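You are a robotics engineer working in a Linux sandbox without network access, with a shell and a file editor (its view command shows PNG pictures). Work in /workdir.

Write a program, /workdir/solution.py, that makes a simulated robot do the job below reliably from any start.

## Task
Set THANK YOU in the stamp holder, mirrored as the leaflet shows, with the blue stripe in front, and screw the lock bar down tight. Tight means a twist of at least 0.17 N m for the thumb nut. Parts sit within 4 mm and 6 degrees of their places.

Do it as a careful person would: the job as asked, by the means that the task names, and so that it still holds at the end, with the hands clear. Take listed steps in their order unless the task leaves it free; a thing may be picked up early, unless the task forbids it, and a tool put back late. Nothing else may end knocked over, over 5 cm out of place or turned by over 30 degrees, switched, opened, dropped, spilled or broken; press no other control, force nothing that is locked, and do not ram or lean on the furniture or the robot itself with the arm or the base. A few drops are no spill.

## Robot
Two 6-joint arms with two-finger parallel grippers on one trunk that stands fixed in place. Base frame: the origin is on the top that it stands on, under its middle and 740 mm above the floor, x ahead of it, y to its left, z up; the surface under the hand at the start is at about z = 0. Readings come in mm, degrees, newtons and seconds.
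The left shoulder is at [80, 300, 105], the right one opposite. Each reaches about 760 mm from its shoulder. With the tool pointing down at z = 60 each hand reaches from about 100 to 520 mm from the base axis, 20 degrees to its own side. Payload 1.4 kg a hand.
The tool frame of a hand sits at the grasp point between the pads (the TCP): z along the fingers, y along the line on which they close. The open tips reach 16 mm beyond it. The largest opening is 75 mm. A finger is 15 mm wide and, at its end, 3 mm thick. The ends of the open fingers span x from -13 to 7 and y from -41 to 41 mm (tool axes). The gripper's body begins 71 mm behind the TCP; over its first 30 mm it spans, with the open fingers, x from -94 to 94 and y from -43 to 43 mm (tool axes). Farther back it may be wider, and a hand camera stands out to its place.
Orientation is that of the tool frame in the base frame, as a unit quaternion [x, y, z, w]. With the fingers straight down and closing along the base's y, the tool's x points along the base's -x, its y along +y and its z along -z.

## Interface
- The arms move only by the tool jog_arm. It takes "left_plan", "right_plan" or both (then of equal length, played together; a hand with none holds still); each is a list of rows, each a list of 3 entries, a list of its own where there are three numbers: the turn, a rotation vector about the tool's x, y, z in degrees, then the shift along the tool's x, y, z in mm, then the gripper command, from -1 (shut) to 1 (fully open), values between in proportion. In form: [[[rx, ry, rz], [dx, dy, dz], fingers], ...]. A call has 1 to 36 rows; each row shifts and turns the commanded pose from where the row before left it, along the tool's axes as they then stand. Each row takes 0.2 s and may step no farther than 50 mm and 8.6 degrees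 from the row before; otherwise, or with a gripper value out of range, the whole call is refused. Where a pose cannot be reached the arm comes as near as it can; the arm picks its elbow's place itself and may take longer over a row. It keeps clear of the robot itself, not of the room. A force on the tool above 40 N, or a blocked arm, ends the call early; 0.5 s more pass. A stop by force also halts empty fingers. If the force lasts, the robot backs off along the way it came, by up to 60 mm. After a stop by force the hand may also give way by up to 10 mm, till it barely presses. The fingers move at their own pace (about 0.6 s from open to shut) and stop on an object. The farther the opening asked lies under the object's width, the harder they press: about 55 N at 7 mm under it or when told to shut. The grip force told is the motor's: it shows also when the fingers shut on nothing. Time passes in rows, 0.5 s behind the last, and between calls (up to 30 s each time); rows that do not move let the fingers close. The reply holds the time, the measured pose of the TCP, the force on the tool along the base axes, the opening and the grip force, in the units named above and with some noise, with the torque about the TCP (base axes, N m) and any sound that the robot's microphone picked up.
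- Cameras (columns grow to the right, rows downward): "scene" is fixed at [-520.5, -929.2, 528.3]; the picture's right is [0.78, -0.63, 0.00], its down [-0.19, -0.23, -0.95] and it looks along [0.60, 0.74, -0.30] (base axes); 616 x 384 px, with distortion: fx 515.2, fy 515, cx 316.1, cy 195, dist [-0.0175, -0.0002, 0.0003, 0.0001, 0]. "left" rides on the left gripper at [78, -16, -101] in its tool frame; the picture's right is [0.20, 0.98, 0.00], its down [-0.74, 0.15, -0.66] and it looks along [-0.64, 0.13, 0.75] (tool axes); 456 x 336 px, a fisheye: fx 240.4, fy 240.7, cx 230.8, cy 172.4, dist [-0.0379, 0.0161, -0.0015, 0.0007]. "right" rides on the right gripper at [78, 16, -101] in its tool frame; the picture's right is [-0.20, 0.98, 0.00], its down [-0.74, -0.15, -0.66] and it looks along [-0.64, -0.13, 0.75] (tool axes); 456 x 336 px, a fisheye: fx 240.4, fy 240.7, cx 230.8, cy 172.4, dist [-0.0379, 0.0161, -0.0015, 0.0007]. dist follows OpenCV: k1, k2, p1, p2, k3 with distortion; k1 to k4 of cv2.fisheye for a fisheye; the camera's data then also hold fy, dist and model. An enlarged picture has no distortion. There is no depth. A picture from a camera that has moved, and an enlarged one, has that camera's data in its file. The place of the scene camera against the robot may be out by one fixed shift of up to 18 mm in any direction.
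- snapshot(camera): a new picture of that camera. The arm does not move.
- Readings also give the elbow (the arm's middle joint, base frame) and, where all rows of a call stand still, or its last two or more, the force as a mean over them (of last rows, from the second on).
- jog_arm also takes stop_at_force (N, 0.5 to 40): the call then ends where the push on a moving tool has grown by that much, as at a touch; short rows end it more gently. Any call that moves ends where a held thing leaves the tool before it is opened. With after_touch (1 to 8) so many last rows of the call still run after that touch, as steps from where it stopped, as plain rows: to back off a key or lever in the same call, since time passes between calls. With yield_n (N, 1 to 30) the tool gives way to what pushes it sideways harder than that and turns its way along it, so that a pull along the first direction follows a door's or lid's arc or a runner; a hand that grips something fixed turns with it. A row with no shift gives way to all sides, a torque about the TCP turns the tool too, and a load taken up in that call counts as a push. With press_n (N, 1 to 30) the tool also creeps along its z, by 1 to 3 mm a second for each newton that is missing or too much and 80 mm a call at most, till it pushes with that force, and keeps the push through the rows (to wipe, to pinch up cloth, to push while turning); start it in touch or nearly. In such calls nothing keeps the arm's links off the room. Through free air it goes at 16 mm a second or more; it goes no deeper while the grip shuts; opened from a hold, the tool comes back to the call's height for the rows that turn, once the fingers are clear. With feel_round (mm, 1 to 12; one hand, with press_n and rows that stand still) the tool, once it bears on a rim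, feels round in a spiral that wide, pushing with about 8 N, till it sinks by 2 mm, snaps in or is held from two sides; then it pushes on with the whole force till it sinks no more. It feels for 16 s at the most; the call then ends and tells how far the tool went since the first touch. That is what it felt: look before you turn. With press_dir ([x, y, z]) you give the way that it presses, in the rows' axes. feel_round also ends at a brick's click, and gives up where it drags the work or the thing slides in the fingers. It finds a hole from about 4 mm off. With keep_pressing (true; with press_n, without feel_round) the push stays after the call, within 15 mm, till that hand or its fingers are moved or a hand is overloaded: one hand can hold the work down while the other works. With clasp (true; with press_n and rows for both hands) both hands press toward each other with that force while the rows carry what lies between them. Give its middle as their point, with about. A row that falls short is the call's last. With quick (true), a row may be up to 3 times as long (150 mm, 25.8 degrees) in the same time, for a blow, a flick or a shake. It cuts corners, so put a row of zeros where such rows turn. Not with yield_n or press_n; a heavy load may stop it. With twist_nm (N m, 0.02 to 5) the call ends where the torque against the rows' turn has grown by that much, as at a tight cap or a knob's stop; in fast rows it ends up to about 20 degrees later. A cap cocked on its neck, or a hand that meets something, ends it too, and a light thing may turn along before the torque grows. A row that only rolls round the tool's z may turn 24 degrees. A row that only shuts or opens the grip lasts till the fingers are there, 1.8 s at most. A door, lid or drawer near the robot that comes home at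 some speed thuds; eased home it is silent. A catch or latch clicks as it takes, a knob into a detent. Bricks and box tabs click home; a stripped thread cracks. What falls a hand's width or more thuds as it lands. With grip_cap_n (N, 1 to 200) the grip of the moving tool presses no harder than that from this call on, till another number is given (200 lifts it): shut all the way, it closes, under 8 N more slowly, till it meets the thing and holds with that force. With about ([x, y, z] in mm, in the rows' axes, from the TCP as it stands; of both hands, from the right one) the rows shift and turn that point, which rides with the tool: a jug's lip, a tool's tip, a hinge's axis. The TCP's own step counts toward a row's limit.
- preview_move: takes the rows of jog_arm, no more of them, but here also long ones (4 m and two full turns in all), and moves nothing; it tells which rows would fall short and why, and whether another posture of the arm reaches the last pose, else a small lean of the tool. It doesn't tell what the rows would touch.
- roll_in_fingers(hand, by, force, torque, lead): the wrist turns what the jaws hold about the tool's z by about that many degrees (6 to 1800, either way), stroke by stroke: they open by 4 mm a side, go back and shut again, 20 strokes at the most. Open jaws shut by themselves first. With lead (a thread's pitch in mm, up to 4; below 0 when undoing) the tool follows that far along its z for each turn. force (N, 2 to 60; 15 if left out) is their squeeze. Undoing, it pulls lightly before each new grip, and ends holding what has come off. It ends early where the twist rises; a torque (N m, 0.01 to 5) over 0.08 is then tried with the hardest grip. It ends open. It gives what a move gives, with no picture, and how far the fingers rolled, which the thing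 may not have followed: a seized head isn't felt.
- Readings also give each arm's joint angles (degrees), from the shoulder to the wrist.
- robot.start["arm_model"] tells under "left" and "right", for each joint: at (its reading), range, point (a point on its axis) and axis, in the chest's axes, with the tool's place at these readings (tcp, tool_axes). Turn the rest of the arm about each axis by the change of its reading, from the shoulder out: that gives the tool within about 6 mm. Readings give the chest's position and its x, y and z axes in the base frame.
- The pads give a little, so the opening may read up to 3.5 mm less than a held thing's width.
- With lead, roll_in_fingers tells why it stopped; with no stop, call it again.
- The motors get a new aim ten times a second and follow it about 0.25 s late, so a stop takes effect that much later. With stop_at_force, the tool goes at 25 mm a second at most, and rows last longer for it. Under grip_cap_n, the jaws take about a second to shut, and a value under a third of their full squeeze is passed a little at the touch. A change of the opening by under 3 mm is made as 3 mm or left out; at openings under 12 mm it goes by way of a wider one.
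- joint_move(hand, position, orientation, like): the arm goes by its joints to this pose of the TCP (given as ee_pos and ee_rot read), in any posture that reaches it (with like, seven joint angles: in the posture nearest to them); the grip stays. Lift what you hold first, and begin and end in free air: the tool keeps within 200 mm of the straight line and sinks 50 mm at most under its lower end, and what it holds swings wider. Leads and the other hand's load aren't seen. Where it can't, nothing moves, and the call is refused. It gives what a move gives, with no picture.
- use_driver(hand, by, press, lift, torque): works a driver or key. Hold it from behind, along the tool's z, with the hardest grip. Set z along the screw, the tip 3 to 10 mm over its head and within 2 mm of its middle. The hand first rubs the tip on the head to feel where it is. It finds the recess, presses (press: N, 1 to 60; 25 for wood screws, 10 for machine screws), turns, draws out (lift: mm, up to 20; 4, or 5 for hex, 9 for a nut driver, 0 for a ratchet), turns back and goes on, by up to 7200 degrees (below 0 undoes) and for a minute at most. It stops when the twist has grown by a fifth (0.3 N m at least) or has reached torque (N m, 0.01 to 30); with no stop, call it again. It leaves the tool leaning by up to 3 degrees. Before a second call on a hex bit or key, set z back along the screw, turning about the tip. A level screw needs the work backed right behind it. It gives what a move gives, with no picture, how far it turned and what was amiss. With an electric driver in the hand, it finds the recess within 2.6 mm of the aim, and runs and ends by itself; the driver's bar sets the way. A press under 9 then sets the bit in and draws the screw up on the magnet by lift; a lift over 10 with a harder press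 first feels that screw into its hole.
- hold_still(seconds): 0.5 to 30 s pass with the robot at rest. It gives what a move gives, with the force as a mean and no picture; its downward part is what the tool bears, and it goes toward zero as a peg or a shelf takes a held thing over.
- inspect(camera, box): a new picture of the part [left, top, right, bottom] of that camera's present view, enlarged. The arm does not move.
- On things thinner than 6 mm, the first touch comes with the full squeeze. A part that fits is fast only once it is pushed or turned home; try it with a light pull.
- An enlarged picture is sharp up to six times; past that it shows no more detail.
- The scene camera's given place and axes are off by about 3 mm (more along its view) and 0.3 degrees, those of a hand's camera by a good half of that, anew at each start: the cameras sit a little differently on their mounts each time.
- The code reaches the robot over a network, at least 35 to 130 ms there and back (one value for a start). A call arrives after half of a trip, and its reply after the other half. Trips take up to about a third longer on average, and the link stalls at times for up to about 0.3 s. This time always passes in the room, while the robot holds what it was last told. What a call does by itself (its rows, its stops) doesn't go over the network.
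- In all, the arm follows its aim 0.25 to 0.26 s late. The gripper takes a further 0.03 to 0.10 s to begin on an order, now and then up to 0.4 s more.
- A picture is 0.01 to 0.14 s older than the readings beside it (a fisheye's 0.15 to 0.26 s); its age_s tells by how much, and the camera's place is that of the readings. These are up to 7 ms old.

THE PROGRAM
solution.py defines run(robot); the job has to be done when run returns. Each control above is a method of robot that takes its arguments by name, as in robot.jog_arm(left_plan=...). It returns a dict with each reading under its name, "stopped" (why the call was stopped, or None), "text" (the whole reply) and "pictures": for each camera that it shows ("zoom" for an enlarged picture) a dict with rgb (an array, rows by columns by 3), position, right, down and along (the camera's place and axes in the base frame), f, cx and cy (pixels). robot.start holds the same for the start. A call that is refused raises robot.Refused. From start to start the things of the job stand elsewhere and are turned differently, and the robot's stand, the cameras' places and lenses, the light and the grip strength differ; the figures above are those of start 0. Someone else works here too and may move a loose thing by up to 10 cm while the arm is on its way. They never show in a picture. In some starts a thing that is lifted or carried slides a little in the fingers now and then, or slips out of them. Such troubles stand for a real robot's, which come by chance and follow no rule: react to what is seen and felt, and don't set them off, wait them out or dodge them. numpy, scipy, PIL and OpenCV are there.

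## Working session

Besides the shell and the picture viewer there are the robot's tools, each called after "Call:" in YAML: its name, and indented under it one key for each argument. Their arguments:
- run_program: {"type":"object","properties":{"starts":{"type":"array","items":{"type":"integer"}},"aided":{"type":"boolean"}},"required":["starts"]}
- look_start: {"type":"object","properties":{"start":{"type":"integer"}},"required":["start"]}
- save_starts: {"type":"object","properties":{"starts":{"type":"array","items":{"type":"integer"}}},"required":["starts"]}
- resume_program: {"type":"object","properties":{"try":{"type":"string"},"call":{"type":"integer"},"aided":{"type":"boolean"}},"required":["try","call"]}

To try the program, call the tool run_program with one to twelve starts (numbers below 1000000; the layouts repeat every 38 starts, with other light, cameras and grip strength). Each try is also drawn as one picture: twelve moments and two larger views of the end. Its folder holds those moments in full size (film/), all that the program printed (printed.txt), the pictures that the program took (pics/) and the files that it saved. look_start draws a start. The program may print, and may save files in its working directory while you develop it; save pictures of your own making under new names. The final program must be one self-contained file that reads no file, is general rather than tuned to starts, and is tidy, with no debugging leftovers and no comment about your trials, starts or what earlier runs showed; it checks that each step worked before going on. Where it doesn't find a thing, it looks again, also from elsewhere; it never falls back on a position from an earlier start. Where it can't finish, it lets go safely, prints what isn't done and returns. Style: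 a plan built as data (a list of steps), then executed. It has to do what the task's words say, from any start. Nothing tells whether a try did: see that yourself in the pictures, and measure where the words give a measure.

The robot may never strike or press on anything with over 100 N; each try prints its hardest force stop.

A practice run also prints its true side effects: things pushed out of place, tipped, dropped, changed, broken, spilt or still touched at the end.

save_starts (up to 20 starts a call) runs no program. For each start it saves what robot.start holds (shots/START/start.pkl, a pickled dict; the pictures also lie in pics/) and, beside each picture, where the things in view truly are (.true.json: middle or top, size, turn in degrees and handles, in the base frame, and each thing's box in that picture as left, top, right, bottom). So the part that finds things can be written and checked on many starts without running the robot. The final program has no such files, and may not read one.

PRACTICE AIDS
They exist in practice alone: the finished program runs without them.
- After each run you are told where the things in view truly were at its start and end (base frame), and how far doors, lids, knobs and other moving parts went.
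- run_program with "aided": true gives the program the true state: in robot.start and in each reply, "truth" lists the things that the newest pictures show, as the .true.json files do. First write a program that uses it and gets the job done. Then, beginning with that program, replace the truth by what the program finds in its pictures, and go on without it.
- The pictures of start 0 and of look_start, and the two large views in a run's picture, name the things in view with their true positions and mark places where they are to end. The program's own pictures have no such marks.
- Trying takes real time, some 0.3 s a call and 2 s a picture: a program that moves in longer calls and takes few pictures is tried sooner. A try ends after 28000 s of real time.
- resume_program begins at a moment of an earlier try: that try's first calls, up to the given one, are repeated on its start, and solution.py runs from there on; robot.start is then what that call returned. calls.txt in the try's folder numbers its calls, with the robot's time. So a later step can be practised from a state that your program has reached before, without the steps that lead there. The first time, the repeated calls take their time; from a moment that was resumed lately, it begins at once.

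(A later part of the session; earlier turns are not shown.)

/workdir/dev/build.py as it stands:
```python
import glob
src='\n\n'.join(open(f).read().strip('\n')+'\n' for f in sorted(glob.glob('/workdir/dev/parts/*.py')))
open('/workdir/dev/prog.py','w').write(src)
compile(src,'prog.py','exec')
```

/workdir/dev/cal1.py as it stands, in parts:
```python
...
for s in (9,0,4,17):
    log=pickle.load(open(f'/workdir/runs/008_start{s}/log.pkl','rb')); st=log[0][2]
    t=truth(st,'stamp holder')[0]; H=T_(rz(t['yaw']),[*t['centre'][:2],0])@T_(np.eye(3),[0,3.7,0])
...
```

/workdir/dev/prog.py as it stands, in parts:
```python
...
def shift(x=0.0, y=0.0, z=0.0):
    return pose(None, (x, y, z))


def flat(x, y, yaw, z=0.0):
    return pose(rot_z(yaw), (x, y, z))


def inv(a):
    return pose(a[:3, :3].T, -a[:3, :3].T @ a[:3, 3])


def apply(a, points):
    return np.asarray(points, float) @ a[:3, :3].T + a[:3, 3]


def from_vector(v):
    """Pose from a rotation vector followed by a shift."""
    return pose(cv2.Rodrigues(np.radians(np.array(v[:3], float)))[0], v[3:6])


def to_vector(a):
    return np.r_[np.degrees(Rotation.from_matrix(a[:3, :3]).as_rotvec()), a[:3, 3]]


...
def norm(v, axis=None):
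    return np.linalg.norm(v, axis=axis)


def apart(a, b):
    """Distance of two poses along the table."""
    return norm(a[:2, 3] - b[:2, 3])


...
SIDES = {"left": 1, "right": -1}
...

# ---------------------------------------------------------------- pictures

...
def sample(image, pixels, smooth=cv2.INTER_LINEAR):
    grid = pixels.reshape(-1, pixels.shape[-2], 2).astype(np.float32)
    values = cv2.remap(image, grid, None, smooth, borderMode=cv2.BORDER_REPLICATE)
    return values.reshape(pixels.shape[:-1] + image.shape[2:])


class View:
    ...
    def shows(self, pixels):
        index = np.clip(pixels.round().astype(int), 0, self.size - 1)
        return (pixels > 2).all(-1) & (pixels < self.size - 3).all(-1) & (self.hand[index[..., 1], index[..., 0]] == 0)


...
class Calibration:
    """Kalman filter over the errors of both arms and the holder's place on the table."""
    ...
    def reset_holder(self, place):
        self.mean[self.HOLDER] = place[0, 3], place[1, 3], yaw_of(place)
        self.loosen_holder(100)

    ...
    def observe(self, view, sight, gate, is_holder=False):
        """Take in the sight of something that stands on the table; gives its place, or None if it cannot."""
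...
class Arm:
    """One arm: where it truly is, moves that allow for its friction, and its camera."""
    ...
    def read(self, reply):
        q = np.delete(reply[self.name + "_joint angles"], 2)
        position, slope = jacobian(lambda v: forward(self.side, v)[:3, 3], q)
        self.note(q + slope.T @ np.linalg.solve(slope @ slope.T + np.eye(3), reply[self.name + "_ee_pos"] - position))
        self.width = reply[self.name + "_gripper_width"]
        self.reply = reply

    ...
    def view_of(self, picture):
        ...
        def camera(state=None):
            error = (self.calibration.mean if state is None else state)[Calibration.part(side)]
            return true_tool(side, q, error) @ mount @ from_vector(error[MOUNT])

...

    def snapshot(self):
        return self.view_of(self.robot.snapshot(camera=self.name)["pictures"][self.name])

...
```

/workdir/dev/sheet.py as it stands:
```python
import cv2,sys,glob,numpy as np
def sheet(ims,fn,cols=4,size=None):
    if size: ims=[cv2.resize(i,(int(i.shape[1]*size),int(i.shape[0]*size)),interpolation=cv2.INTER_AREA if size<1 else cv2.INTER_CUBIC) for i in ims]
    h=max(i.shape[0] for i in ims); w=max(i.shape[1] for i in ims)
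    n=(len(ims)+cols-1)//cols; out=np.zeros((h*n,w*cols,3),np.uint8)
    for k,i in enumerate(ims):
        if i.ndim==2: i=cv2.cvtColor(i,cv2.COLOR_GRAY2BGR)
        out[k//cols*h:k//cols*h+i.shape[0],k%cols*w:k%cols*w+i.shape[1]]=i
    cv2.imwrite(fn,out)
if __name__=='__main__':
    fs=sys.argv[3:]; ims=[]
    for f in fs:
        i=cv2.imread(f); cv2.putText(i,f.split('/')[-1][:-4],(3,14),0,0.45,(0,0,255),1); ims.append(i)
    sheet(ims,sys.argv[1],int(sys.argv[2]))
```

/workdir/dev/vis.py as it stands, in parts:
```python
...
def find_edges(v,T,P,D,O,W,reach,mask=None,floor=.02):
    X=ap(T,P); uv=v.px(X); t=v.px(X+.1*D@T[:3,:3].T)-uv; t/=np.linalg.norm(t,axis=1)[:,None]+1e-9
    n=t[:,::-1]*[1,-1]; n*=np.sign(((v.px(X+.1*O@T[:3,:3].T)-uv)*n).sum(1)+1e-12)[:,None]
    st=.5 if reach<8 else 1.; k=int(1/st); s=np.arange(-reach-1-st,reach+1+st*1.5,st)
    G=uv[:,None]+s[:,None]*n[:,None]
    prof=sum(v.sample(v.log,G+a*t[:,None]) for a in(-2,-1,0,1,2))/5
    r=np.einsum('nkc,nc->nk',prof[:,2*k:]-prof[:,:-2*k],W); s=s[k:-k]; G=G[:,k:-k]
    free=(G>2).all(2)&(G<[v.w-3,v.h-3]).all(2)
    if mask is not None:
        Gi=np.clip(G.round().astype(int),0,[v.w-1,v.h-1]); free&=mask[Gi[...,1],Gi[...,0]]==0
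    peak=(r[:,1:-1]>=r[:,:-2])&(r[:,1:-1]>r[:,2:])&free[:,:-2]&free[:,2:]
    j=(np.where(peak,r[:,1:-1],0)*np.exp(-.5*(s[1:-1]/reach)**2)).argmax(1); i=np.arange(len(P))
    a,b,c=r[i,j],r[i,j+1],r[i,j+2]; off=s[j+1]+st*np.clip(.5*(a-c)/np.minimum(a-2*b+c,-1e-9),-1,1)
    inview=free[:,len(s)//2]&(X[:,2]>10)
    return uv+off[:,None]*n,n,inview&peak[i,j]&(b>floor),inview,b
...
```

Call:
run_program:
  starts: [0,1,9,21,31,13]
  aided: true

```text
start 0: the program ran to its end; ended at 68 s after 102 calls; force stops 0; side effects: none; picture: runs/015_start0/film.png
truly, at the start (base frame, mm): stamp holder middle [281.0, -29.0, 21.0], turned -105.0 degrees; letter t block middle [376.0, -195.0, 17.0], turned 177.0 degrees; letter h block middle [194.0, 128.0, 17.0], turned -5.0 degrees; letter a block middle [337.0, -156.0, 17.0], turned 85.0 degrees; letter n block middle [267.0, 137.0, 17.0], turned 168.0 degrees; letter k block middle [423.0, 110.0, 17.0], turned 116.0 degrees; heart block middle [161.0, 195.0, 17.0], turned -11.0 degrees; letter y block middle [176.0, 33.0, 17.0], turned -17.0 degrees; letter o block middle [410.0, -335.0, 17.0], turned 3.0 degrees; letter u block middle [241.0, 293.0, 17.0], turned -25.0 degrees; heart block middle [294.0, -188.0, 17.0], turned 23.0 degrees; lock bar middle [392.0, -84.0, 6.0], turned -92.0 degrees; thumb nut middle [62.0, -64.0, 7.0], turned 60.0 degrees; lantern post middle [385.0, -433.0, 80.0], turned 90.0 degrees; letter e block middle [275.0, -295.0, 17.0], turned -87.0 degrees; letter v block middle [275.0, 215.0, 17.0], turned -89.0 degrees
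truly, at the end (base frame, mm): stamp holder middle [281.0, -29.0, 21.0], turned -105.0 degrees; letter t block middle [376.0, -195.0, 17.0], turned 177.0 degrees; letter h block middle [194.0, 128.0, 17.0], turned -5.0 degrees; letter a block middle [337.0, -156.0, 17.0], turned 85.0 degrees; letter n block middle [267.0, 137.0, 17.0], turned 168.0 degrees; letter k block middle [423.0, 110.0, 17.0], turned 116.0 degrees; heart block middle [161.0, 195.0, 17.0], turned -11.0 degrees; letter y block middle [176.0, 33.0, 17.0], turned -17.0 degrees; letter o block middle [410.0, -335.0, 17.0], turned 3.0 degrees; letter u block middle [241.0, 293.0, 17.0], turned -25.0 degrees; heart block middle [294.0, -188.0, 17.0], turned 23.0 degrees; lock bar middle [392.0, -84.0, 6.0], turned -92.0 degrees; thumb nut middle [62.0, -64.0, 7.0], turned 60.0 degrees; thumb nut middle [178.0, -180.0, 7.0], turned 131.0 degrees; doily panel middle [235.0, -575.0, 59.0], turned 0.0 degrees; doily panel middle [235.0, -537.0, 59.0], turned 0.0 degrees
truly, parts that move: pink mailer right back ear turns from 90 (shut) to 0 (open) degrees: 0 at the start, 0 to 0 on the way, 0 at the end; pink mailer back wall turns from 90 (shut) to 0 (open) degrees: -0 at the start, -0 to -0 on the way, -0 at the end; pink mailer right lid wing turns from 90 (shut) to 0 (open) degrees: 0 at the start, 0 to 0 on the way, 0 at the end

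start 1: the program ran to its end; ended at 74 s after 102 calls; force stops 0; side effects: none; picture: runs/015_start1/film.png
truly, at the start (base frame, mm): stamp holder middle [368.0, 20.0, 21.0], turned 96.0 degrees; letter t block middle [231.0, 96.0, 17.0], turned 121.0 degrees; letter h block middle [154.0, 246.0, 17.0], turned -128.0 degrees; letter a block middle [169.0, -11.0, 17.0], turned 137.0 degrees; letter n block middle [326.0, 186.0, 17.0], turned -161.0 degrees; letter k block middle [499.0, 35.0, 17.0], turned 131.0 degrees; heart block middle [471.0, 207.0, 17.0], turned 138.0 degrees; letter y block middle [501.0, -36.0, 17.0], turned -129.0 degrees; letter o block middle [330.0, -285.0, 17.0], turned 110.0 degrees; letter u block middle [381.0, 286.0, 17.0], turned -30.0 degrees; heart block middle [201.0, -108.0, 17.0], turned 169.0 degrees; lock bar middle [455.0, 10.0, 6.0], turned -88.0 degrees; thumb nut middle [404.0, -144.0, 7.0], turned -138.0 degrees; thumb nut middle [476.0, -161.0, 7.0], turned -42.0 degrees; lantern post middle [435.0, -383.0, 80.0], turned 90.0 degrees; letter v block middle [325.0, 265.0, 17.0], turned -89.0 degrees
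truly, at the end (base frame, mm): stamp holder middle [368.0, 20.0, 21.0], turned 96.0 degrees; letter t block middle [231.0, 96.0, 17.0], turned 121.0 degrees; letter h block middle [154.0, 246.0, 17.0], turned -128.0 degrees; letter a block middle [169.0, -11.0, 17.0], turned 137.0 degrees; letter n block middle [326.0, 186.0, 17.0], turned -161.0 degrees; letter k block middle [499.0, 35.0, 17.0], turned 131.0 degrees; heart block middle [471.0, 207.0, 17.0], turned 138.0 degrees; letter y block middle [501.0, -36.0, 17.0], turned -129.0 degrees; letter o block middle [330.0, -285.0, 17.0], turned 110.0 degrees; letter u block middle [381.0, 286.0, 17.0], turned -30.0 degrees; heart block middle [201.0, -108.0, 17.0], turned 169.0 degrees; lock bar middle [455.0, 10.0, 6.0], turned -88.0 degrees; thumb nut middle [404.0, -144.0, 7.0], turned -138.0 degrees; thumb nut middle [476.0, -161.0, 7.0], turned -42.0 degrees; doily panel middle [285.0, -525.0, 59.0], turned 0.0 degrees; pink mailer right outer wall middle [112.0, 565.0, 2.0], turned to -0.0 degrees (shut 90.0, open 0.0)
truly, parts that move: pink mailer right outer wall turns from 90 (shut) to 0 (open) degrees: -0 at the start, -0 to -0 on the way, -0 at the end; pink mailer right back ear turns from 90 (shut) to 0 (open) degrees: 0 at the start, 0 to 0 on the way, 0 at the end

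start 9: the program ran to its end; ended at 70 s after 102 calls; force stops 0; side effects: none; picture: runs/015_start9/film.png
truly, at the start (base frame, mm): stamp holder middle [261.0, 19.0, 21.0], turned -97.0 degrees; letter t block middle [416.0, -83.0, 17.0], turned -168.0 degrees; letter h block middle [111.0, 135.0, 17.0], turned -26.0 degrees; letter a block middle [225.0, -119.0, 17.0], turned 112.0 degrees; letter n block middle [408.0, 246.0, 17.0], turned -119.0 degrees; letter k block middle [338.0, 182.0, 17.0], turned 64.0 degrees; heart block middle [292.0, 154.0, 17.0], turned -97.0 degrees; letter y block middle [404.0, -142.0, 17.0], turned -178.0 degrees; letter o block middle [43.0, -104.0, 17.0], turned 117.0 degrees; letter u block middle [254.0, 196.0, 17.0], turned 127.0 degrees; heart block middle [109.0, 51.0, 17.0], turned -7.0 degrees; lock bar middle [391.0, 30.0, 6.0], turned 57.0 degrees; thumb nut middle [356.0, -221.0, 7.0], turned 26.0 degrees; thumb nut middle [123.0, -119.0, 7.0], turned -177.0 degrees; lantern post middle [385.0, -333.0, 80.0], turned 90.0 degrees; letter v block middle [275.0, 315.0, 17.0], turned -89.0 degrees
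truly, at the end (base frame, mm): stamp holder middle [261.0, 19.0, 21.0], turned -97.0 degrees; letter t block middle [416.0, -83.0, 17.0], turned -168.0 degrees; letter h block middle [111.0, 135.0, 17.0], turned -26.0 degrees; letter a block middle [225.0, -119.0, 17.0], turned 112.0 degrees; letter n block middle [408.0, 246.0, 17.0], turned -119.0 degrees; letter k block middle [338.0, 182.0, 17.0], turned 64.0 degrees; heart block middle [292.0, 154.0, 17.0], turned -97.0 degrees; letter y block middle [404.0, -142.0, 17.0], turned -178.0 degrees; letter o block middle [43.0, -104.0, 17.0], turned 117.0 degrees; letter u block middle [254.0, 196.0, 17.0], turned 127.0 degrees; heart block middle [109.0, 51.0, 17.0], turned -7.0 degrees; lock bar middle [391.0, 30.0, 6.0], turned 57.0 degrees; thumb nut middle [356.0, -221.0, 7.0], turned 26.0 degrees; thumb nut middle [123.0, -119.0, 7.0], turned -177.0 degrees; doily panel middle [235.0, -475.0, 59.0], turned 0.0 degrees; doily panel middle [235.0, -437.0, 59.0], turned 0.0 degrees
truly, parts that move: pink mailer right lid wing turns from 90 (shut) to 0 (open) degrees: 0 at the start, 0 to 0 on the way, 0 at the end; pink mailer right back ear turns from 90 (shut) to 0 (open) degrees: 0 at the start, 0 to 0 on the way, 0 at the end; pink mailer right wall top turns from 90 (shut) to 0 (open) degrees: 0 at the start, 0 to 0 on the way, 0 at the end

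start 21: the program ran to its end; ended at 71 s after 102 calls; force stops 0; side effects: none; picture: runs/015_start21/film.png
truly, at the start (base frame, mm): stamp holder middle [286.0, -40.0, 21.0], turned -90.0 degrees; letter t block middle [431.0, 91.0, 17.0], turned -140.0 degrees; letter h block middle [171.0, -64.0, 17.0], turned -17.0 degrees; letter a block middle [324.0, 99.0, 17.0], turned 23.0 degrees; letter n block middle [360.0, -9.0, 17.0], turned 179.0 degrees; letter k block middle [55.0, 154.0, 17.0], turned -73.0 degrees; heart block middle [173.0, -137.0, 17.0], turned 44.0 degrees; letter y block middle [102.0, -41.0, 17.0], turned -139.0 degrees; letter o block middle [177.0, 80.0, 17.0], turned 22.0 degrees; letter u block middle [184.0, -201.0, 17.0], turned -99.0 degrees; heart block middle [178.0, 8.0, 17.0], turned 0.0 degrees; lock bar middle [429.0, -76.0, 6.0], turned -70.0 degrees; thumb nut middle [248.0, 102.0, 7.0], turned 164.0 degrees; thumb nut middle [127.0, -126.0, 7.0], turned -83.0 degrees; lantern post middle [385.0, -433.0, 80.0], turned 90.0 degrees; letter e block middle [275.0, -295.0, 17.0], turned -87.0 degrees
truly, at the end (base frame, mm): stamp holder middle [286.0, -40.0, 21.0], turned -90.0 degrees; letter t block middle [431.0, 91.0, 17.0], turned -140.0 degrees; letter h block middle [171.0, -64.0, 17.0], turned -17.0 degrees; letter a block middle [324.0, 99.0, 17.0], turned 23.0 degrees; letter n block middle [360.0, -9.0, 17.0], turned 179.0 degrees; letter k block middle [55.0, 154.0, 17.0], turned -73.0 degrees; heart block middle [173.0, -137.0, 17.0], turned 44.0 degrees; letter y block middle [102.0, -41.0, 17.0], turned -139.0 degrees; letter o block middle [177.0, 80.0, 17.0], turned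 22.0 degrees; letter u block middle [184.0, -201.0, 17.0], turned -99.0 degrees; heart block middle [178.0, 8.0, 17.0], turned 0.0 degrees; lock bar middle [429.0, -76.0, 6.0], turned -70.0 degrees; thumb nut middle [248.0, 102.0, 7.0], turned 164.0 degrees; thumb nut middle [127.0, -126.0, 7.0], turned -83.0 degrees; doily panel middle [235.0, -575.0, 59.0], turned 0.0 degrees; doily panel middle [235.0, -537.0, 59.0], turned 0.0 degrees
truly, parts that move: pink mailer back wall turns from 90 (shut) to 0 (open) degrees: -0 at the start, -0 to -0 on the way, -0 at the end; pink mailer right back ear turns from 90 (shut) to 0 (open) degrees: 0 at the start, 0 to 0 on the way, 0 at the end

start 31: the program ran to its end; ended at 74 s after 102 calls; force stops 0; side effects: none; picture: runs/015_start31/film.png
truly, at the start (base frame, mm): stamp holder middle [331.0, 37.0, 21.0], turned -1.0 degrees; letter t block middle [133.0, -203.0, 17.0], turned 35.0 degrees; letter h block middle [313.0, 338.0, 17.0], turned -162.0 degrees; letter a block middle [157.0, 75.0, 17.0], turned -162.0 degrees; letter n block middle [325.0, 209.0, 17.0], turned 3.0 degrees; letter k block middle [378.0, 206.0, 17.0], turned 174.0 degrees; heart block middle [165.0, -58.0, 17.0], turned -146.0 degrees; letter y block middle [366.0, -100.0, 17.0], turned -82.0 degrees; letter o block middle [342.0, -193.0, 17.0], turned -175.0 degrees; letter u block middle [432.0, 232.0, 17.0], turned 112.0 degrees; heart block middle [219.0, -59.0, 17.0], turned 38.0 degrees; lock bar middle [478.0, 50.0, 6.0], turned -100.0 degrees; thumb nut middle [295.0, -59.0, 7.0], turned 68.0 degrees; thumb nut middle [445.0, -218.0, 7.0], turned -143.0 degrees; lantern post middle [435.0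, -383.0, 80.0], turned 90.0 degrees; letter v block middle [325.0, 265.0, 17.0], turned -89.0 degrees
truly, at the end (base frame, mm): stamp holder middle [331.0, 37.0, 21.0], turned -1.0 degrees; letter t block middle [133.0, -203.0, 17.0], turned 35.0 degrees; letter h block middle [313.0, 338.0, 17.0], turned -162.0 degrees; letter a block middle [157.0, 75.0, 17.0], turned -162.0 degrees; letter n block middle [325.0, 209.0, 17.0], turned 3.0 degrees; letter k block middle [378.0, 206.0, 17.0], turned 174.0 degrees; heart block middle [165.0, -58.0, 17.0], turned -146.0 degrees; letter y block middle [366.0, -100.0, 17.0], turned -82.0 degrees; letter o block middle [342.0, -193.0, 17.0], turned -175.0 degrees; letter u block middle [432.0, 232.0, 17.0], turned 112.0 degrees; heart block middle [219.0, -59.0, 17.0], turned 38.0 degrees; lock bar middle [478.0, 50.0, 6.0], turned -100.0 degrees; thumb nut middle [295.0, -59.0, 7.0], turned 68.0 degrees; thumb nut middle [445.0, -218.0, 7.0], turned -143.0 degrees; doily panel middle [285.0, -525.0, 59.0], turned 0.0 degrees; pink mailer right outer wall middle [112.0, 565.0, 2.0], turned to -0.0 degrees (shut 90.0, open 0.0)
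truly, parts that move: pink mailer right back ear turns from 90 (shut) to 0 (open) degrees: 0 at the start, 0 to 0 on the way, 0 at the end; pink mailer right outer wall turns from 90 (shut) to 0 (open) degrees: -0 at the start, -0 to -0 on the way, -0 at the end

start 13: the program ran to its end; ended at 69 s after 102 calls; force stops 0; side effects: none; picture: runs/015_start13/film.png
truly, at the start (base frame, mm): stamp holder middle [352.0, 47.0, 21.0], turned -84.0 degrees; letter t block middle [246.0, 72.0, 17.0], turned 104.0 degrees; letter h block middle [222.0, 126.0, 17.0], turned -11.0 degrees; letter a block middle [212.0, 202.0, 17.0], turned 29.0 degrees; letter n block middle [235.0, 7.0, 17.0], turned -117.0 degrees; letter k block middle [244.0, 314.0, 17.0], turned -115.0 degrees; heart block middle [488.0, 110.0, 17.0], turned 119.0 degrees; letter y block middle [510.0, -198.0, 17.0], turned 76.0 degrees; letter o block middle [71.0, -129.0, 17.0], turned -137.0 degrees; heart block middle [267.0, 256.0, 17.0], turned -52.0 degrees; lock bar middle [455.0, -38.0, 6.0], turned -84.0 degrees; thumb nut middle [176.0, -142.0, 7.0], turned -125.0 degrees; thumb nut middle [475.0, 229.0, 7.0], turned -4.0 degrees; letter e block middle [325.0, -195.0, 17.0], turned -87.0 degrees; letter v block middle [325.0, 315.0, 17.0], turned -89.0 degrees; lantern post middle [435.0, -333.0, 80.0], turned 90.0 degrees
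truly, at the end (base frame, mm): stamp holder middle [352.0, 47.0, 21.0], turned -84.0 degrees; letter t block middle [246.0, 72.0, 17.0], turned 104.0 degrees; letter h block middle [222.0, 126.0, 17.0], turned -11.0 degrees; letter a block middle [212.0, 202.0, 17.0], turned 29.0 degrees; letter n block middle [235.0, 7.0, 17.0], turned -117.0 degrees; letter k block middle [244.0, 314.0, 17.0], turned -115.0 degrees; heart block middle [488.0, 110.0, 17.0], turned 119.0 degrees; letter y block middle [510.0, -198.0, 17.0], turned 76.0 degrees; letter o block middle [71.0, -129.0, 17.0], turned -137.0 degrees; letter u block middle [75.0, 163.0, 17.0], turned 31.0 degrees; heart block middle [267.0, 256.0, 17.0], turned -52.0 degrees; lock bar middle [455.0, -38.0, 6.0], turned -84.0 degrees; thumb nut middle [176.0, -142.0, 7.0], turned -125.0 degrees; thumb nut middle [475.0, 229.0, 7.0], turned -4.0 degrees; doily panel middle [285.0, -475.0, 59.0], turned 0.0 degrees; doily panel middle [285.0, -437.0, 59.0], turned 0.0 degrees
truly, parts that move: pink mailer right back ear turns from 90 (shut) to 0 (open) degrees: 0 at the start, 0 to 0 on the way, 0 at the end; pink mailer right lid wing turns from 90 (shut) to 0 (open) degrees: 0 at the start, 0 to 0 on the way, 0 at the end; pink mailer right inner wall turns from 90 (shut) to 0 (open) degrees: 0 at the start, 0 to 0 on the way, 0 at the end; pink mailer right outer wall turns from 90 (shut) to 0 (open) degrees: -0 at the start, -0 to -0 on the way, -0 at the end
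```

```bash
cd /workdir && cat >> dev/parts/20_view.py <<'E'


class Plan:
    """A square of a level plane as one view shows it, redrawn from straight above."""

    def __init__(self, view, centre, half, z, step):
        self.view, self.z, self.step, self.origin = view, z, step, np.array(centre[:2]) - half
        ticks = np.arange(0, 2 * half, step)
        self.points = np.stack(np.meshgrid(self.origin[0] + ticks, self.origin[1] + ticks) + [np.full((len(ticks),) * 2, z)], -1)
        pixels = view.pixels(apply(inv(view.camera()), self.points))
        self.seen = view.shows(pixels)
        self.log = sample(view.log, pixels)
        self.red, self.green, self.blue = np.moveaxis(self.log, -1, 0)
        self.warmth = self.red - self.blue

    def level(self, image, share=50):
        return np.percentile(image[self.seen], share) if self.seen.any() else 0.0

    def disc(self, radius):
        return cv2.getStructuringElement(cv2.MORPH_ELLIPSE, (2 * round(radius / self.step) + 1,) * 2)

    def blobs(self, mask, least, most):
        """The points of each connected part of a mask whose area lies between these bounds."""
        count, labels, stats, _ = cv2.connectedComponentsWithStats((mask & self.seen).astype(np.uint8))
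        return [self.points[labels == k][:, :2] for k in range(1, count)
                if least < stats[k, cv2.CC_STAT_AREA] * self.step ** 2 < most]


def strip_of(points):
    """Pose, length and width of the narrowest rectangle round level points."""
    (x, y), (a, b), angle = cv2.minAreaRect(points.astype(np.float32))
    return flat(x, y, angle if a > b else angle + 90), max(a, b), min(a, b)


# ------------------------------------------------- fitting shapes to edges

# How the logarithms of red, green and blue change across an edge, going outward; the last entry
# is 1 where the change may have either sign.
PLATE, BLUE, RIM = (2.3, .3, -1.7, 0), (.5, .1, -.5, 0), (.33, .34, .33, 0)
WOOD, INK, FOLD = (-1, 0, 1, 0), (0, .5, 0, 0), (.33, .34, .33, 1)


def edge_points(points, along, outward, look):
    """One row for each point of an edge: place, direction, outward direction and look."""
    return np.hstack([points] + [np.broadcast_to(part, (len(points), np.shape(part)[-1])) for part in (along, outward, look)])


def straight_edge(a, b, outward, look, step, trim=1.2):
    a, b = np.array(a, float), np.array(b, float)
    length = norm(b - a)
    along = (b - a) / length
    return edge_points(a + np.linspace(trim, length - trim, max(3, int(length / step)))[:, None] * along, along, outward, look)


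def box_edges(low, high, eye, outline, fold, step):
    """The edges of a box that can be seen from eye."""
    ends, edges = np.array([low, high], float), []
    for axis, first, second in itertools.product(range(3), (0, 1), (0, 1)):
        i, j = (axis + 1) % 3, (axis + 2) % 3
        a, outward = ends[0].copy(), np.zeros(3)
        a[[i, j]], outward[[i, j]] = (ends[first, i], ends[second, j]), (2 * first - 1, 2 * second - 1)
        b = a.copy()
        b[axis] = ends[1, axis]
        facing = np.sort(((eye - a) * outward)[[i, j]]) / norm(eye - a)
        if facing[0] <= 0 < facing[1]:
            edges.append(straight_edge(a, b, outward, outline, step))
        elif facing[0] > 0.15 and fold:
            edges.append(straight_edge(a, b, outward, fold, step))
    return edges


def round_edge(centre, radius, outward, look, count):
    angles = np.linspace(0, 2 * np.pi, count, endpoint=False)
    radial = np.c_[np.cos(angles), np.sin(angles), np.zeros(count)]
    return edge_points(centre + radius * radial, np.cross((0, 0, 1), radial), outward * radial, look)


def hidden(points, eye, boxes):
    """Which points have one of the boxes (pose, low corner, high corner) between them and the eye."""
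    result = np.zeros(len(points), bool)
    for place, low, high in boxes:
        start = apply(inv(place), points)
        ray = apply(inv(place), eye) - start + 1e-9
        a, b = (low - start) / ray, (high - start) / ray
        result |= np.maximum(np.minimum(a, b).max(1), 0) < np.minimum(np.maximum(a, b).min(1), 1)
    return result


def search_edges(view, place, edges, reach):
    """Look across each edge point; gives the pixel found, the normal, the strength and whether it is in view."""
    local = apply(place, edges[:, :3])
    pixels = view.pixels(local)
    along, outward = (view.pixels(local + .1 * edges[:, k:k + 3] @ place[:3, :3].T) - pixels for k in (3, 6))
    along /= norm(along, 1)[:, None] + 1e-9
    normal = along[:, ::-1] * (1, -1)
    normal *= np.sign((outward * normal).sum(1) + 1e-12)[:, None]
    offsets = np.arange(-2 * reach - 3, 2 * reach + 4) / 2
    grid = pixels[:, None] + offsets[:, None] * normal[:, None]
    profile = sum(sample(view.log, grid + k * along[:, None], cv2.INTER_CUBIC) for k in (-1.5, 0, 1.5)) / 3
    response = np.einsum("nkc,nc->nk", profile[:, 4:] - profile[:, :-4], edges[:, 9:12])
    response = np.where(edges[:, 12:] > 0, abs(response), response)
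    offsets, free = offsets[3:-3], view.shows(grid[:, 2:-2])
    before, middle, after = response[:, :-2], response[:, 1:-1], response[:, 2:]
    peaks = np.where((middle >= before) & (middle > after) & free[:, :-2] & free[:, 2:], middle, 0)
    best = np.arange(len(edges)), (peaks * np.exp(-.5 * (offsets / reach) ** 2)).argmax(1)
    fine = np.clip((before - after)[best] / np.minimum((before - 2 * middle + after)[best], -1e-9) / 4, -.5, .5)
    in_view = free[:, free.shape[1] // 2] & (local[:, 2] > 10)
    return pixels + (offsets[best[1]] + fine)[:, None] * normal, normal, peaks[best] * in_view, in_view


@dataclass
class Sight:
    """A shape as one view shows it."""
    pose: np.ndarray        # in the camera's axes
    cov: np.ndarray         # of a turn and a shift in the shape's own axes
    score: float            # share of its edges in view that were found
    shown: float            # share of its edges that are in view
    surprise: float = 0.0


def fit_shape(view, shape, guess, reach, spread, covers=()):
    """Fit a shape, guessed in the camera's axes and up to reach mm off; covers are boxes that may hide it."""
    place, prior = guess, np.diag(1 / np.array(spread, float) ** 2)
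    scale = view.f / max(guess[2, 3], 50)
    slack = max(1.0, .25 * scale)
    reaches = np.geomspace(max(reach * scale, 2 * slack + 1), 2 * slack, 4).round().astype(int)
    for pixels in reaches:
        eye = inv(place)[:3, 3]
        edges = shape.edges(eye, pixels / scale)
        total = len(edges)
        edges = edges[~hidden(apply(place, edges[:, :3]), np.zeros(3), covers)]
        if len(edges) < 10:
            return Sight(guess, np.eye(6), 0.0, 0.0)
        found, normal, strength, in_view = search_edges(view, place, edges, pixels)
        trust = np.where(strength > .02, np.minimum(strength / .1, 1), 0)
        for width in np.geomspace(pixels * .7, max(slack * .6, pixels / 6), 5):
            local = apply(place, edges[:, :3])
            depth = np.maximum(local[:, 2:], 10)
            miss = ((found - view.pixels(local)) * normal).sum(1)
            slope = np.c_[normal, -(normal * local[:, :2]).sum(1, keepdims=True) / depth] * view.f / depth @ place[:3, :3]
            slope = np.c_[np.radians(np.cross(edges[:, :3], slope)), slope]
            weight = trust / (1 + (miss / width) ** 2) ** 2 / max(width, slack) ** 2
            info = slope.T @ (slope * weight[:, None])
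            pull = slope.T @ (weight * miss) - prior @ to_vector(inv(guess) @ place)
            place = place @ from_vector(np.linalg.solve(info + prior, pull))
    good = (trust > 0) & (abs(miss) < slack)
    ray = np.r_[0, 0, 0, inv(place)[:3, 3] * .15 / shape.size]
    cov = np.linalg.inv(info + np.eye(6) * 1e-6) + np.outer(ray, ray) + np.diag([(15 / shape.size) ** 2] * 3 + [.02] * 3)
    return Sight(place, cov, good.sum() / max(in_view.sum(), 1), in_view.sum() / total)
E
cat > dev/parts/30_shapes.py <<'E'
# ------------------------------------------------------- the things' shapes

# The holder's origin is on the table under the middle of its rib; x runs along the rib, and the
# blue stripe lies toward -y.
FLOOR, RIB_TOP, WALL_TOP = 10.0, 15.85, 20.65
POCKET_END, POCKET_INNER, POCKET_OUTER = 51.1, 9.0, 34.07
STUD_X, STUD_RADIUS, STUD_TOP = 72.0, 3.5, 40.0


def box(low, high, place=np.eye(4), inset=0.0):
    return place, np.minimum(low, high) + inset, np.maximum(low, high) - inset


class Holder:
    size = 150.0
    low, high = (-90, -51.8, 0), (90, 44.85, FLOOR)
    stripe_middle = -46.5
    parts = ([box(low, high, inset=.25), box((-82.7, -POCKET_INNER, 0), (82.7, POCKET_INNER, RIB_TOP), inset=.25)]
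             + [box((-57, s * POCKET_OUTER, 0), (57, s * 39.8, WALL_TOP), inset=.25) for s in (-1, 1)]
             + [box((t * POCKET_END, s * POCKET_INNER, 0), (t * 57, s * 39.8, WALL_TOP), inset=.25)
                for s in (-1, 1) for t in (-1, 1)]
             + [box((s * STUD_X - 5, -5, 0), (s * STUD_X + 5, 5, STUD_TOP)) for s in (-1, 1)])

    def edges(self, eye, reach):
        step, (x, front, back, z) = 3, (40.05, -50.45, -42.6, 10.7)
        edges = box_edges(self.low, self.high, eye, PLATE, None, step)
        for s, y in ((-1, front), (1, back)):
            edges += [straight_edge((-x, y, z), (x, y, z), (0, s, 0), BLUE, step),
                      straight_edge((s * x, front, z), (s * x, back, z), (s, 0, 0), BLUE, step)]
        if reach < 2.5:
            end, inner, outer = POCKET_END, POCKET_INNER, POCKET_OUTER
            for s in (-1, 1):
                edges += [straight_edge((-end, s * outer, WALL_TOP), (end, s * outer, WALL_TOP), (0, s, 0), RIM, step),
                          straight_edge((-end, s * inner, RIB_TOP), (end, s * inner, RIB_TOP), (0, -s, 0), RIM, step)]
                edges += [straight_edge((t * end, s * inner, WALL_TOP), (t * end, s * outer, WALL_TOP), (t, 0, 0), RIM, step)
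                          for t in (-1, 1)]
        edges = np.vstack(edges)
        return edges[~hidden(edges[:, :3], eye, self.parts)]


HOLDER = Holder()
E
cat > dev/parts/40_find.py <<'E'
# ---------------------------------------------------------- finding things

def holder_guesses(view, centre, half):
    """Where the holder would stand, for each blue stripe in view."""
    plan = Plan(view, centre, half, FLOOR, 1.0)
    bluer, cooler = plan.blue - plan.green, -plan.warmth
    mask = (bluer > plan.level(bluer) + .22) & (cooler > plan.level(cooler) + .5)
    guesses = []
    for points in plan.blobs(mask, 200, 1300):
        place, length, width = strip_of(points)
        if 55 < length < 105 and width < 16:
            guesses += [place @ flat(0, 0, turn) @ shift(y=-HOLDER.stripe_middle) for turn in (0, 180)]
    return guesses
E
cat > dev/offl.py <<'E'
"""offline replay of survey logs"""
import sys; sys.path.insert(0,'/workdir/dev')
import subprocess; subprocess.run(['python','/workdir/dev/build.py'],check=True)
from prog import *
import pickle,glob,time
from sheet import sheet
np.set_printoptions(precision=2,suppress=True,linewidth=200)
RUNS=sorted(glob.glob('/workdir/runs/01[45]_start*'))
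def tpose(t):
    T=flat(t['centre'][0],t['centre'][1],t['yaw']+90)
    return T@shift(y=3.5) if 'holder' in t['name'] else T
def load(run):
    log=pickle.load(open(run+'/log.pkl','rb'))
    class R: start=log[0][2]
    cal=Calibration(); arms={n:Arm(R,n,cal) for n in SIDES}; truth={}
    def views():
        for n,k,r,tag in log[1:]:
            for t in r.get('truth') or []: truth[(t['name'],tuple(t['centre']))]=t
            if n in('snapshot','inspect'):
                a=arms[k['camera']]; yield a,a.view_of(list(r['pictures'].values())[0]),n,tag
            else:
                for a in arms.values(): a.read(r)
    for n,k,r,tag in log:
        for t in r.get('truth') or []: truth[(t['name'],tuple(t['centre']))]=t
    return cal,arms,truth,views()
def centre_of(view,z=0):
    C=view.camera(); d=C[:3,:3]@np.r_[(view.size/2-[view.picture['cx'],view.picture['cy']])/view.f,1]
    return C[:3,3]+d*(z-C[2,3])/d[2]
def draw(view,shape,place,sc=1,im=None,col=(0,255,0)):
    if im is None: im=cv2.resize(view.picture['rgb'][:,:,::-1],None,fx=sc,fy=sc,interpolation=cv2.INTER_CUBIC)
    for p in view.pixels(apply(place,shape.edges(inv(place)[:3,3],0)[:,:3])):
        if abs(p).max()<3000: cv2.circle(im,tuple(((p+.5)*sc-.5).round().astype(int).tolist()),1 if sc>1 else 0,col,-1)
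    return im
E
cat > /tmp/t1.py <<'E'
from offl import *
for run in RUNS:
    cal,arms,truth,views=load(run); H=[tpose(t) for t in truth.values() if 'holder' in t['name']][0]; found=False; print(run)
    for a,v,n,tag in views:
        c=centre_of(v); t0=time.time()
        G=holder_guesses(v,c,400 if n=='snapshot' else 200)
        if n=='snapshot': print(' ',a.name,tag['k'],'wide',sorted(int(apart(g,H)) for g in G)); continue
        for g in G:
            s=fit_shape(v,HOLDER,inv(v.camera())@g,10,[4,4,4,10,10,20])
            if s.score>.5:
                p=v.camera()@s.pose
                if not found and s.score>.7 and s.shown>.6: cal.reset_holder(p); found=True
                ok=found and s.score>.7 and cal.observe(v,s,6,True) is not None
                print('    score %.2f shown %.2f'%(s.score,s.shown),to_vector(inv(H)@p),ok,'%.1f'%s.surprise)
E
cd dev && python /tmp/t1.py 2>&1 | head -5; PYTHONPATH=/workdir/dev python /tmp/t1.py 2>&1 | grep -v 'wide \[\]' | head -120
```

```text
Traceback (most recent call last):
  File "/tmp/t1.py", line 1, in <module>
    from offl import *
ModuleNotFoundError: No module named 'offl'
Traceback (most recent call last):
  File "/tmp/t1.py", line 1, in <module>
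    from offl import *
  File "/workdir/dev/offl.py", line 4, in <module>
    from prog import *
  File "/workdir/dev/prog.py", line 8, in <module>
    import cv2
ModuleNotFoundError: No module named 'cv2'
```

```bash
echo $PYTHONPATH; cd /workdir/dev && cp /tmp/t1.py t1.py && python t1.py 2>&1 | grep -v 'wide \[\]' | head -100
```

```text
/workdir/runs/014_start2
Traceback (most recent call last):
  File "/workdir/dev/t1.py", line 6, in <module>
    G=holder_guesses(v,c,400 if n=='snapshot' else 200)
  File "/workdir/dev/prog.py", line 415, in holder_guesses
    plan = Plan(view, centre, half, FLOOR, 1.0)
  File "/workdir/dev/prog.py", line 225, in __init__
    self.points = np.stack(np.meshgrid(self.origin[0] + ticks, self.origin[1] + ticks) + [np.full((len(ticks),) * 2, z)], -1)
                           ~~~~~~~~~~~~~~~~~~~~~~~~~~~~~~~~~~~~~~~~~~~~~~~~~~~~~~~~~~~~^~~~~~~~~~~~~~~~~~~~~~~~~~~~~~~~~
TypeError: can only concatenate tuple (not "list") to tuple
```

```bash
cd /workdir/dev && python - <<'E'
p='parts/20_view.py'; s=open(p).read()
s=s.replace("""        self.points = np.stack(np.meshgrid(self.origin[0] + ticks, self.origin[1] + ticks) + [np.full((len(ticks),) * 2, z)], -1)
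""","""        x, y = np.meshgrid(self.origin[0] + ticks, self.origin[1] + ticks)
        self.points = np.dstack([x, y, np.full_like(x, z)])
""")
open(p,'w').write(s)
E
python t1.py 2>&1 | grep -v 'wide \[\]' | head -90
```

```text
/workdir/runs/014_start2
  left 3 wide [15, 88]
    score 0.90 shown 0.68 [ -0.74  -1.45 -89.06   5.67  -9.42   0.16] True 0.7
    score 0.77 shown 0.29 [  0.32  -0.51 -88.26   2.64   0.97  -0.6 ] True 0.7
  left 4 wide [5, 88]
    score 0.89 shown 0.99 [  0.28   0.65 -88.29   4.45  -0.97   1.5 ] True 2.1
  left 5 wide [1, 93]
    score 0.88 shown 1.00 [  0.81   2.11 -90.38  -2.1   -7.15  -3.1 ] False 8.7
  right 1 wide [560, 652]
  right 3 wide [20, 101]
    score 0.97 shown 0.30 [ -3.11   1.9  -92.14  -3.37 -17.77 -19.84] True 1.3
    score 0.86 shown 0.32 [ -3.47  -3.46 -91.08   0.32  -3.4   -1.01] True 2.3
    score 0.84 shown 0.89 [  0.39   2.35 -88.96   1.27   0.64  -6.74] False 7.0
  right 4 wide [14, 95]
    score 0.74 shown 0.93 [  0.07   2.93 -88.5   -1.72   5.81   8.6 ] True 5.5
    score 0.80 shown 0.98 [  1.18  -0.03 -89.36   3.99   1.08  -2.25] True 3.7
/workdir/runs/014_start28
  left 2 wide [19, 78]
    score 0.72 shown 1.00 [ -0.69  -3.19 -87.99  15.51 -12.62   0.97] True 2.1
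    score 0.53 shown 0.32 [  2.49   1.04 -85.82  13.13   3.18  11.72] False 0.0
  left 3 wide [538, 630]
/workdir/runs/015_start0
  left 3 wide [10, 82]
    score 0.57 shown 0.50 [  2.2   -0.81 -91.37  11.93  -3.17  -8.7 ] False 0.0
    score 0.80 shown 0.75 [  4.95   1.87 -90.49  11.29   3.71  -4.98] True 2.2
    score 0.82 shown 0.44 [  0.22  -0.08 -90.41   4.58 -16.18  -2.35] True 2.1
  left 4 wide [19, 96]
    score 0.85 shown 1.00 [ -0.39  -0.29 -91.69  -3.06 -17.34   1.28] True 3.9
    score 0.81 shown 0.38 [ -0.12   0.22 -91.04  -0.69 -15.43  -0.28] True 1.2
  left 5 wide [16, 95]
    score 0.80 shown 1.00 [ -1.01  -0.79 -91.17  -2.43 -15.15   0.09] True 4.0
  right 3 wide [4, 88]
    score 0.66 shown 0.51 [ -2.28   3.23 -90.16   7.79   2.85 -27.51] False 0.0
    score 0.66 shown 0.37 [  0.08  -0.68 -89.13   3.19  -3.26   0.02] False 0.0
    score 0.58 shown 1.00 [ -1.89  -2.11 -88.8    6.22  -7.18   9.27] False 0.0
    score 0.68 shown 1.00 [ -0.25  -0.68 -89.45   9.68 -13.82   9.64] False 0.0
/workdir/runs/015_start1
    score 0.56 shown 0.87 [  0.91  -0.7  -87.89  -8.63  -2.34 -24.  ] False 0.0
  left 4 wide [1, 91]
    score 0.66 shown 0.31 [  0.03   0.25 -88.55   2.44  -0.99   1.21] False 0.0
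    score 0.86 shown 1.00 [  0.71  -0.74 -88.52   3.08  -1.36   3.05] True 0.7
    score 0.80 shown 1.00 [  0.62   1.17 -89.28  -4.92  -5.36   1.58] True 3.8
  right 1 wide [535, 624]
  right 4 wide [20, 75]
    score 0.76 shown 1.00 [  0.64   0.22 -85.82  17.75  -6.51  -2.52] True 1.6
  right 5 wide [2, 90]
    score 0.80 shown 1.00 [ -1.17  -0.   -89.46   1.91  -4.22  -1.59] True 3.5
/workdir/runs/015_start13
  left 3 wide [19, 94]
    score 0.86 shown 0.78 [ -3.37  -1.73 -90.8   -0.45 -19.26  -0.96] True 1.9
    score 0.67 shown 0.22 [  0.14   0.15 -90.06   3.42  10.47  -2.38] False 0.0
  left 4 wide [0, 93]
    score 0.89 shown 1.00 [  0.56   0.05 -90.24  -1.14   2.45   1.74] True 1.9
  left 5 wide [13, 80]
    score 0.67 shown 1.00 [  0.57   0.86 -88.72  13.41  13.73  10.15] False 0.0
    score 0.58 shown 0.45 [   6.22    0.27   -8.61 -117.9  -428.49    8.94] False 0.0
  right 3 wide [21, 107]
    score 0.94 shown 0.19 [ -3.62   3.82 -92.16  -8.6  -11.67 -23.08] True 1.4
    score 0.88 shown 0.91 [  0.54   2.27 -87.84   2.92   8.12   4.63] True 2.4
    score 0.50 shown 0.37 [  -5.66    7.87 -108.58  258.06    4.29    4.02] False 0.0
  right 4 wide [9, 84]
    score 0.81 shown 0.90 [ -0.46  -1.4  -89.33   9.62  -5.17  -2.41] True 2.2
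    score 0.78 shown 0.89 [  1.69  -0.01 -89.64   7.64  -0.33   2.54] True 3.4
/workdir/runs/015_start21
  left 3 wide [5, 96]
    score 0.88 shown 0.50 [ -0.77   2.34 -90.72  -3.62   3.9  -11.26] False 0.0
    score 0.52 shown 0.22 [  0.93   0.89  89.03 -96.22   5.12 -13.19] False 0.0
  left 4 wide [18, 106]
    score 0.65 shown 0.96 [ -1.07   2.7  -91.7   -9.59  -4.15   9.77] False 0.0
    score 0.88 shown 0.55 [ -2.56   2.41 -91.46 -11.35  -8.69   2.43] False 0.0
    score 0.62 shown 1.00 [ -0.85   3.34 -92.38  -3.93 -20.08  20.98] False 0.0
  right 1 wide [487, 534, 580, 627]
  right 3 wide [16, 94]
    score 0.55 shown 0.51 [ -1.79   3.91 -88.8    2.01  13.95 -20.81] False 0.0
    score 0.62 shown 1.00 [  1.29  -1.67 -88.77  11.84  -9.98  20.69] False 0.0
/workdir/runs/015_start31
  left 3 wide [9, 101]
    score 0.83 shown 0.85 [ -1.21   1.02 -89.92  -7.54  -3.22   0.75] True 0.7
  left 4 wide [3, 96]
    score 0.91 shown 1.00 [ -0.75  -0.18 -90.01   1.02  -0.03   3.5 ] True 2.5
  right 1 wide [545, 638]
  right 3 wide [19, 107]
    score 0.86 shown 0.92 [  1.74   5.09 -90.98 -14.05  11.12 -12.83] True 1.1
  right 4 wide [10, 84]
    score 0.79 shown 1.00 [ -0.16  -0.   -88.46   5.78  -5.76   3.38] True 1.8
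  right 5 wide [11, 87]
    score 0.57 shown 0.97 [  0.18  -0.79 -89.4   -1.94 -11.12   4.89] False 0.0
/workdir/runs/015_start9
  left 3 wide [24, 81]
    score 0.52 shown 0.46 [   5.08   -5.75  -82.99  327.04 -101.09  -10.04] False 0.0
```

```bash
cd /workdir/dev && sed -i "s/t\['yaw'\]+90/t['yaw']/" offl.py && cat > t1.py <<'E'
from offl import *
ims=[]
for run in RUNS:
    cal,arms,truth,views=load(run); H=[tpose(t) for t in truth.values() if 'holder' in t['name']][0]
    for a,v,n,tag in views:
        if n=='snapshot': continue
        for g in holder_guesses(v,centre_of(v),200):
            if apart(g,H)>45: continue
            s=fit_shape(v,HOLDER,inv(v.camera())@g,10,[4,4,4,10,10,20])
            if s.shown>.85 and s.score<.8:
                im=draw(v,HOLDER,inv(v.camera())@g,1,None,(0,0,255)); im=draw(v,HOLDER,s.pose,1,im); cv2.putText(im,'%s %.2f'%(run[-2:],s.score),(5,15),0,.5,(0,255,255)); ims.append(im)
print(len(ims)); sheet(ims[:12],'/tmp/a.png',4)
E
python t1.py
```

```text
16
```

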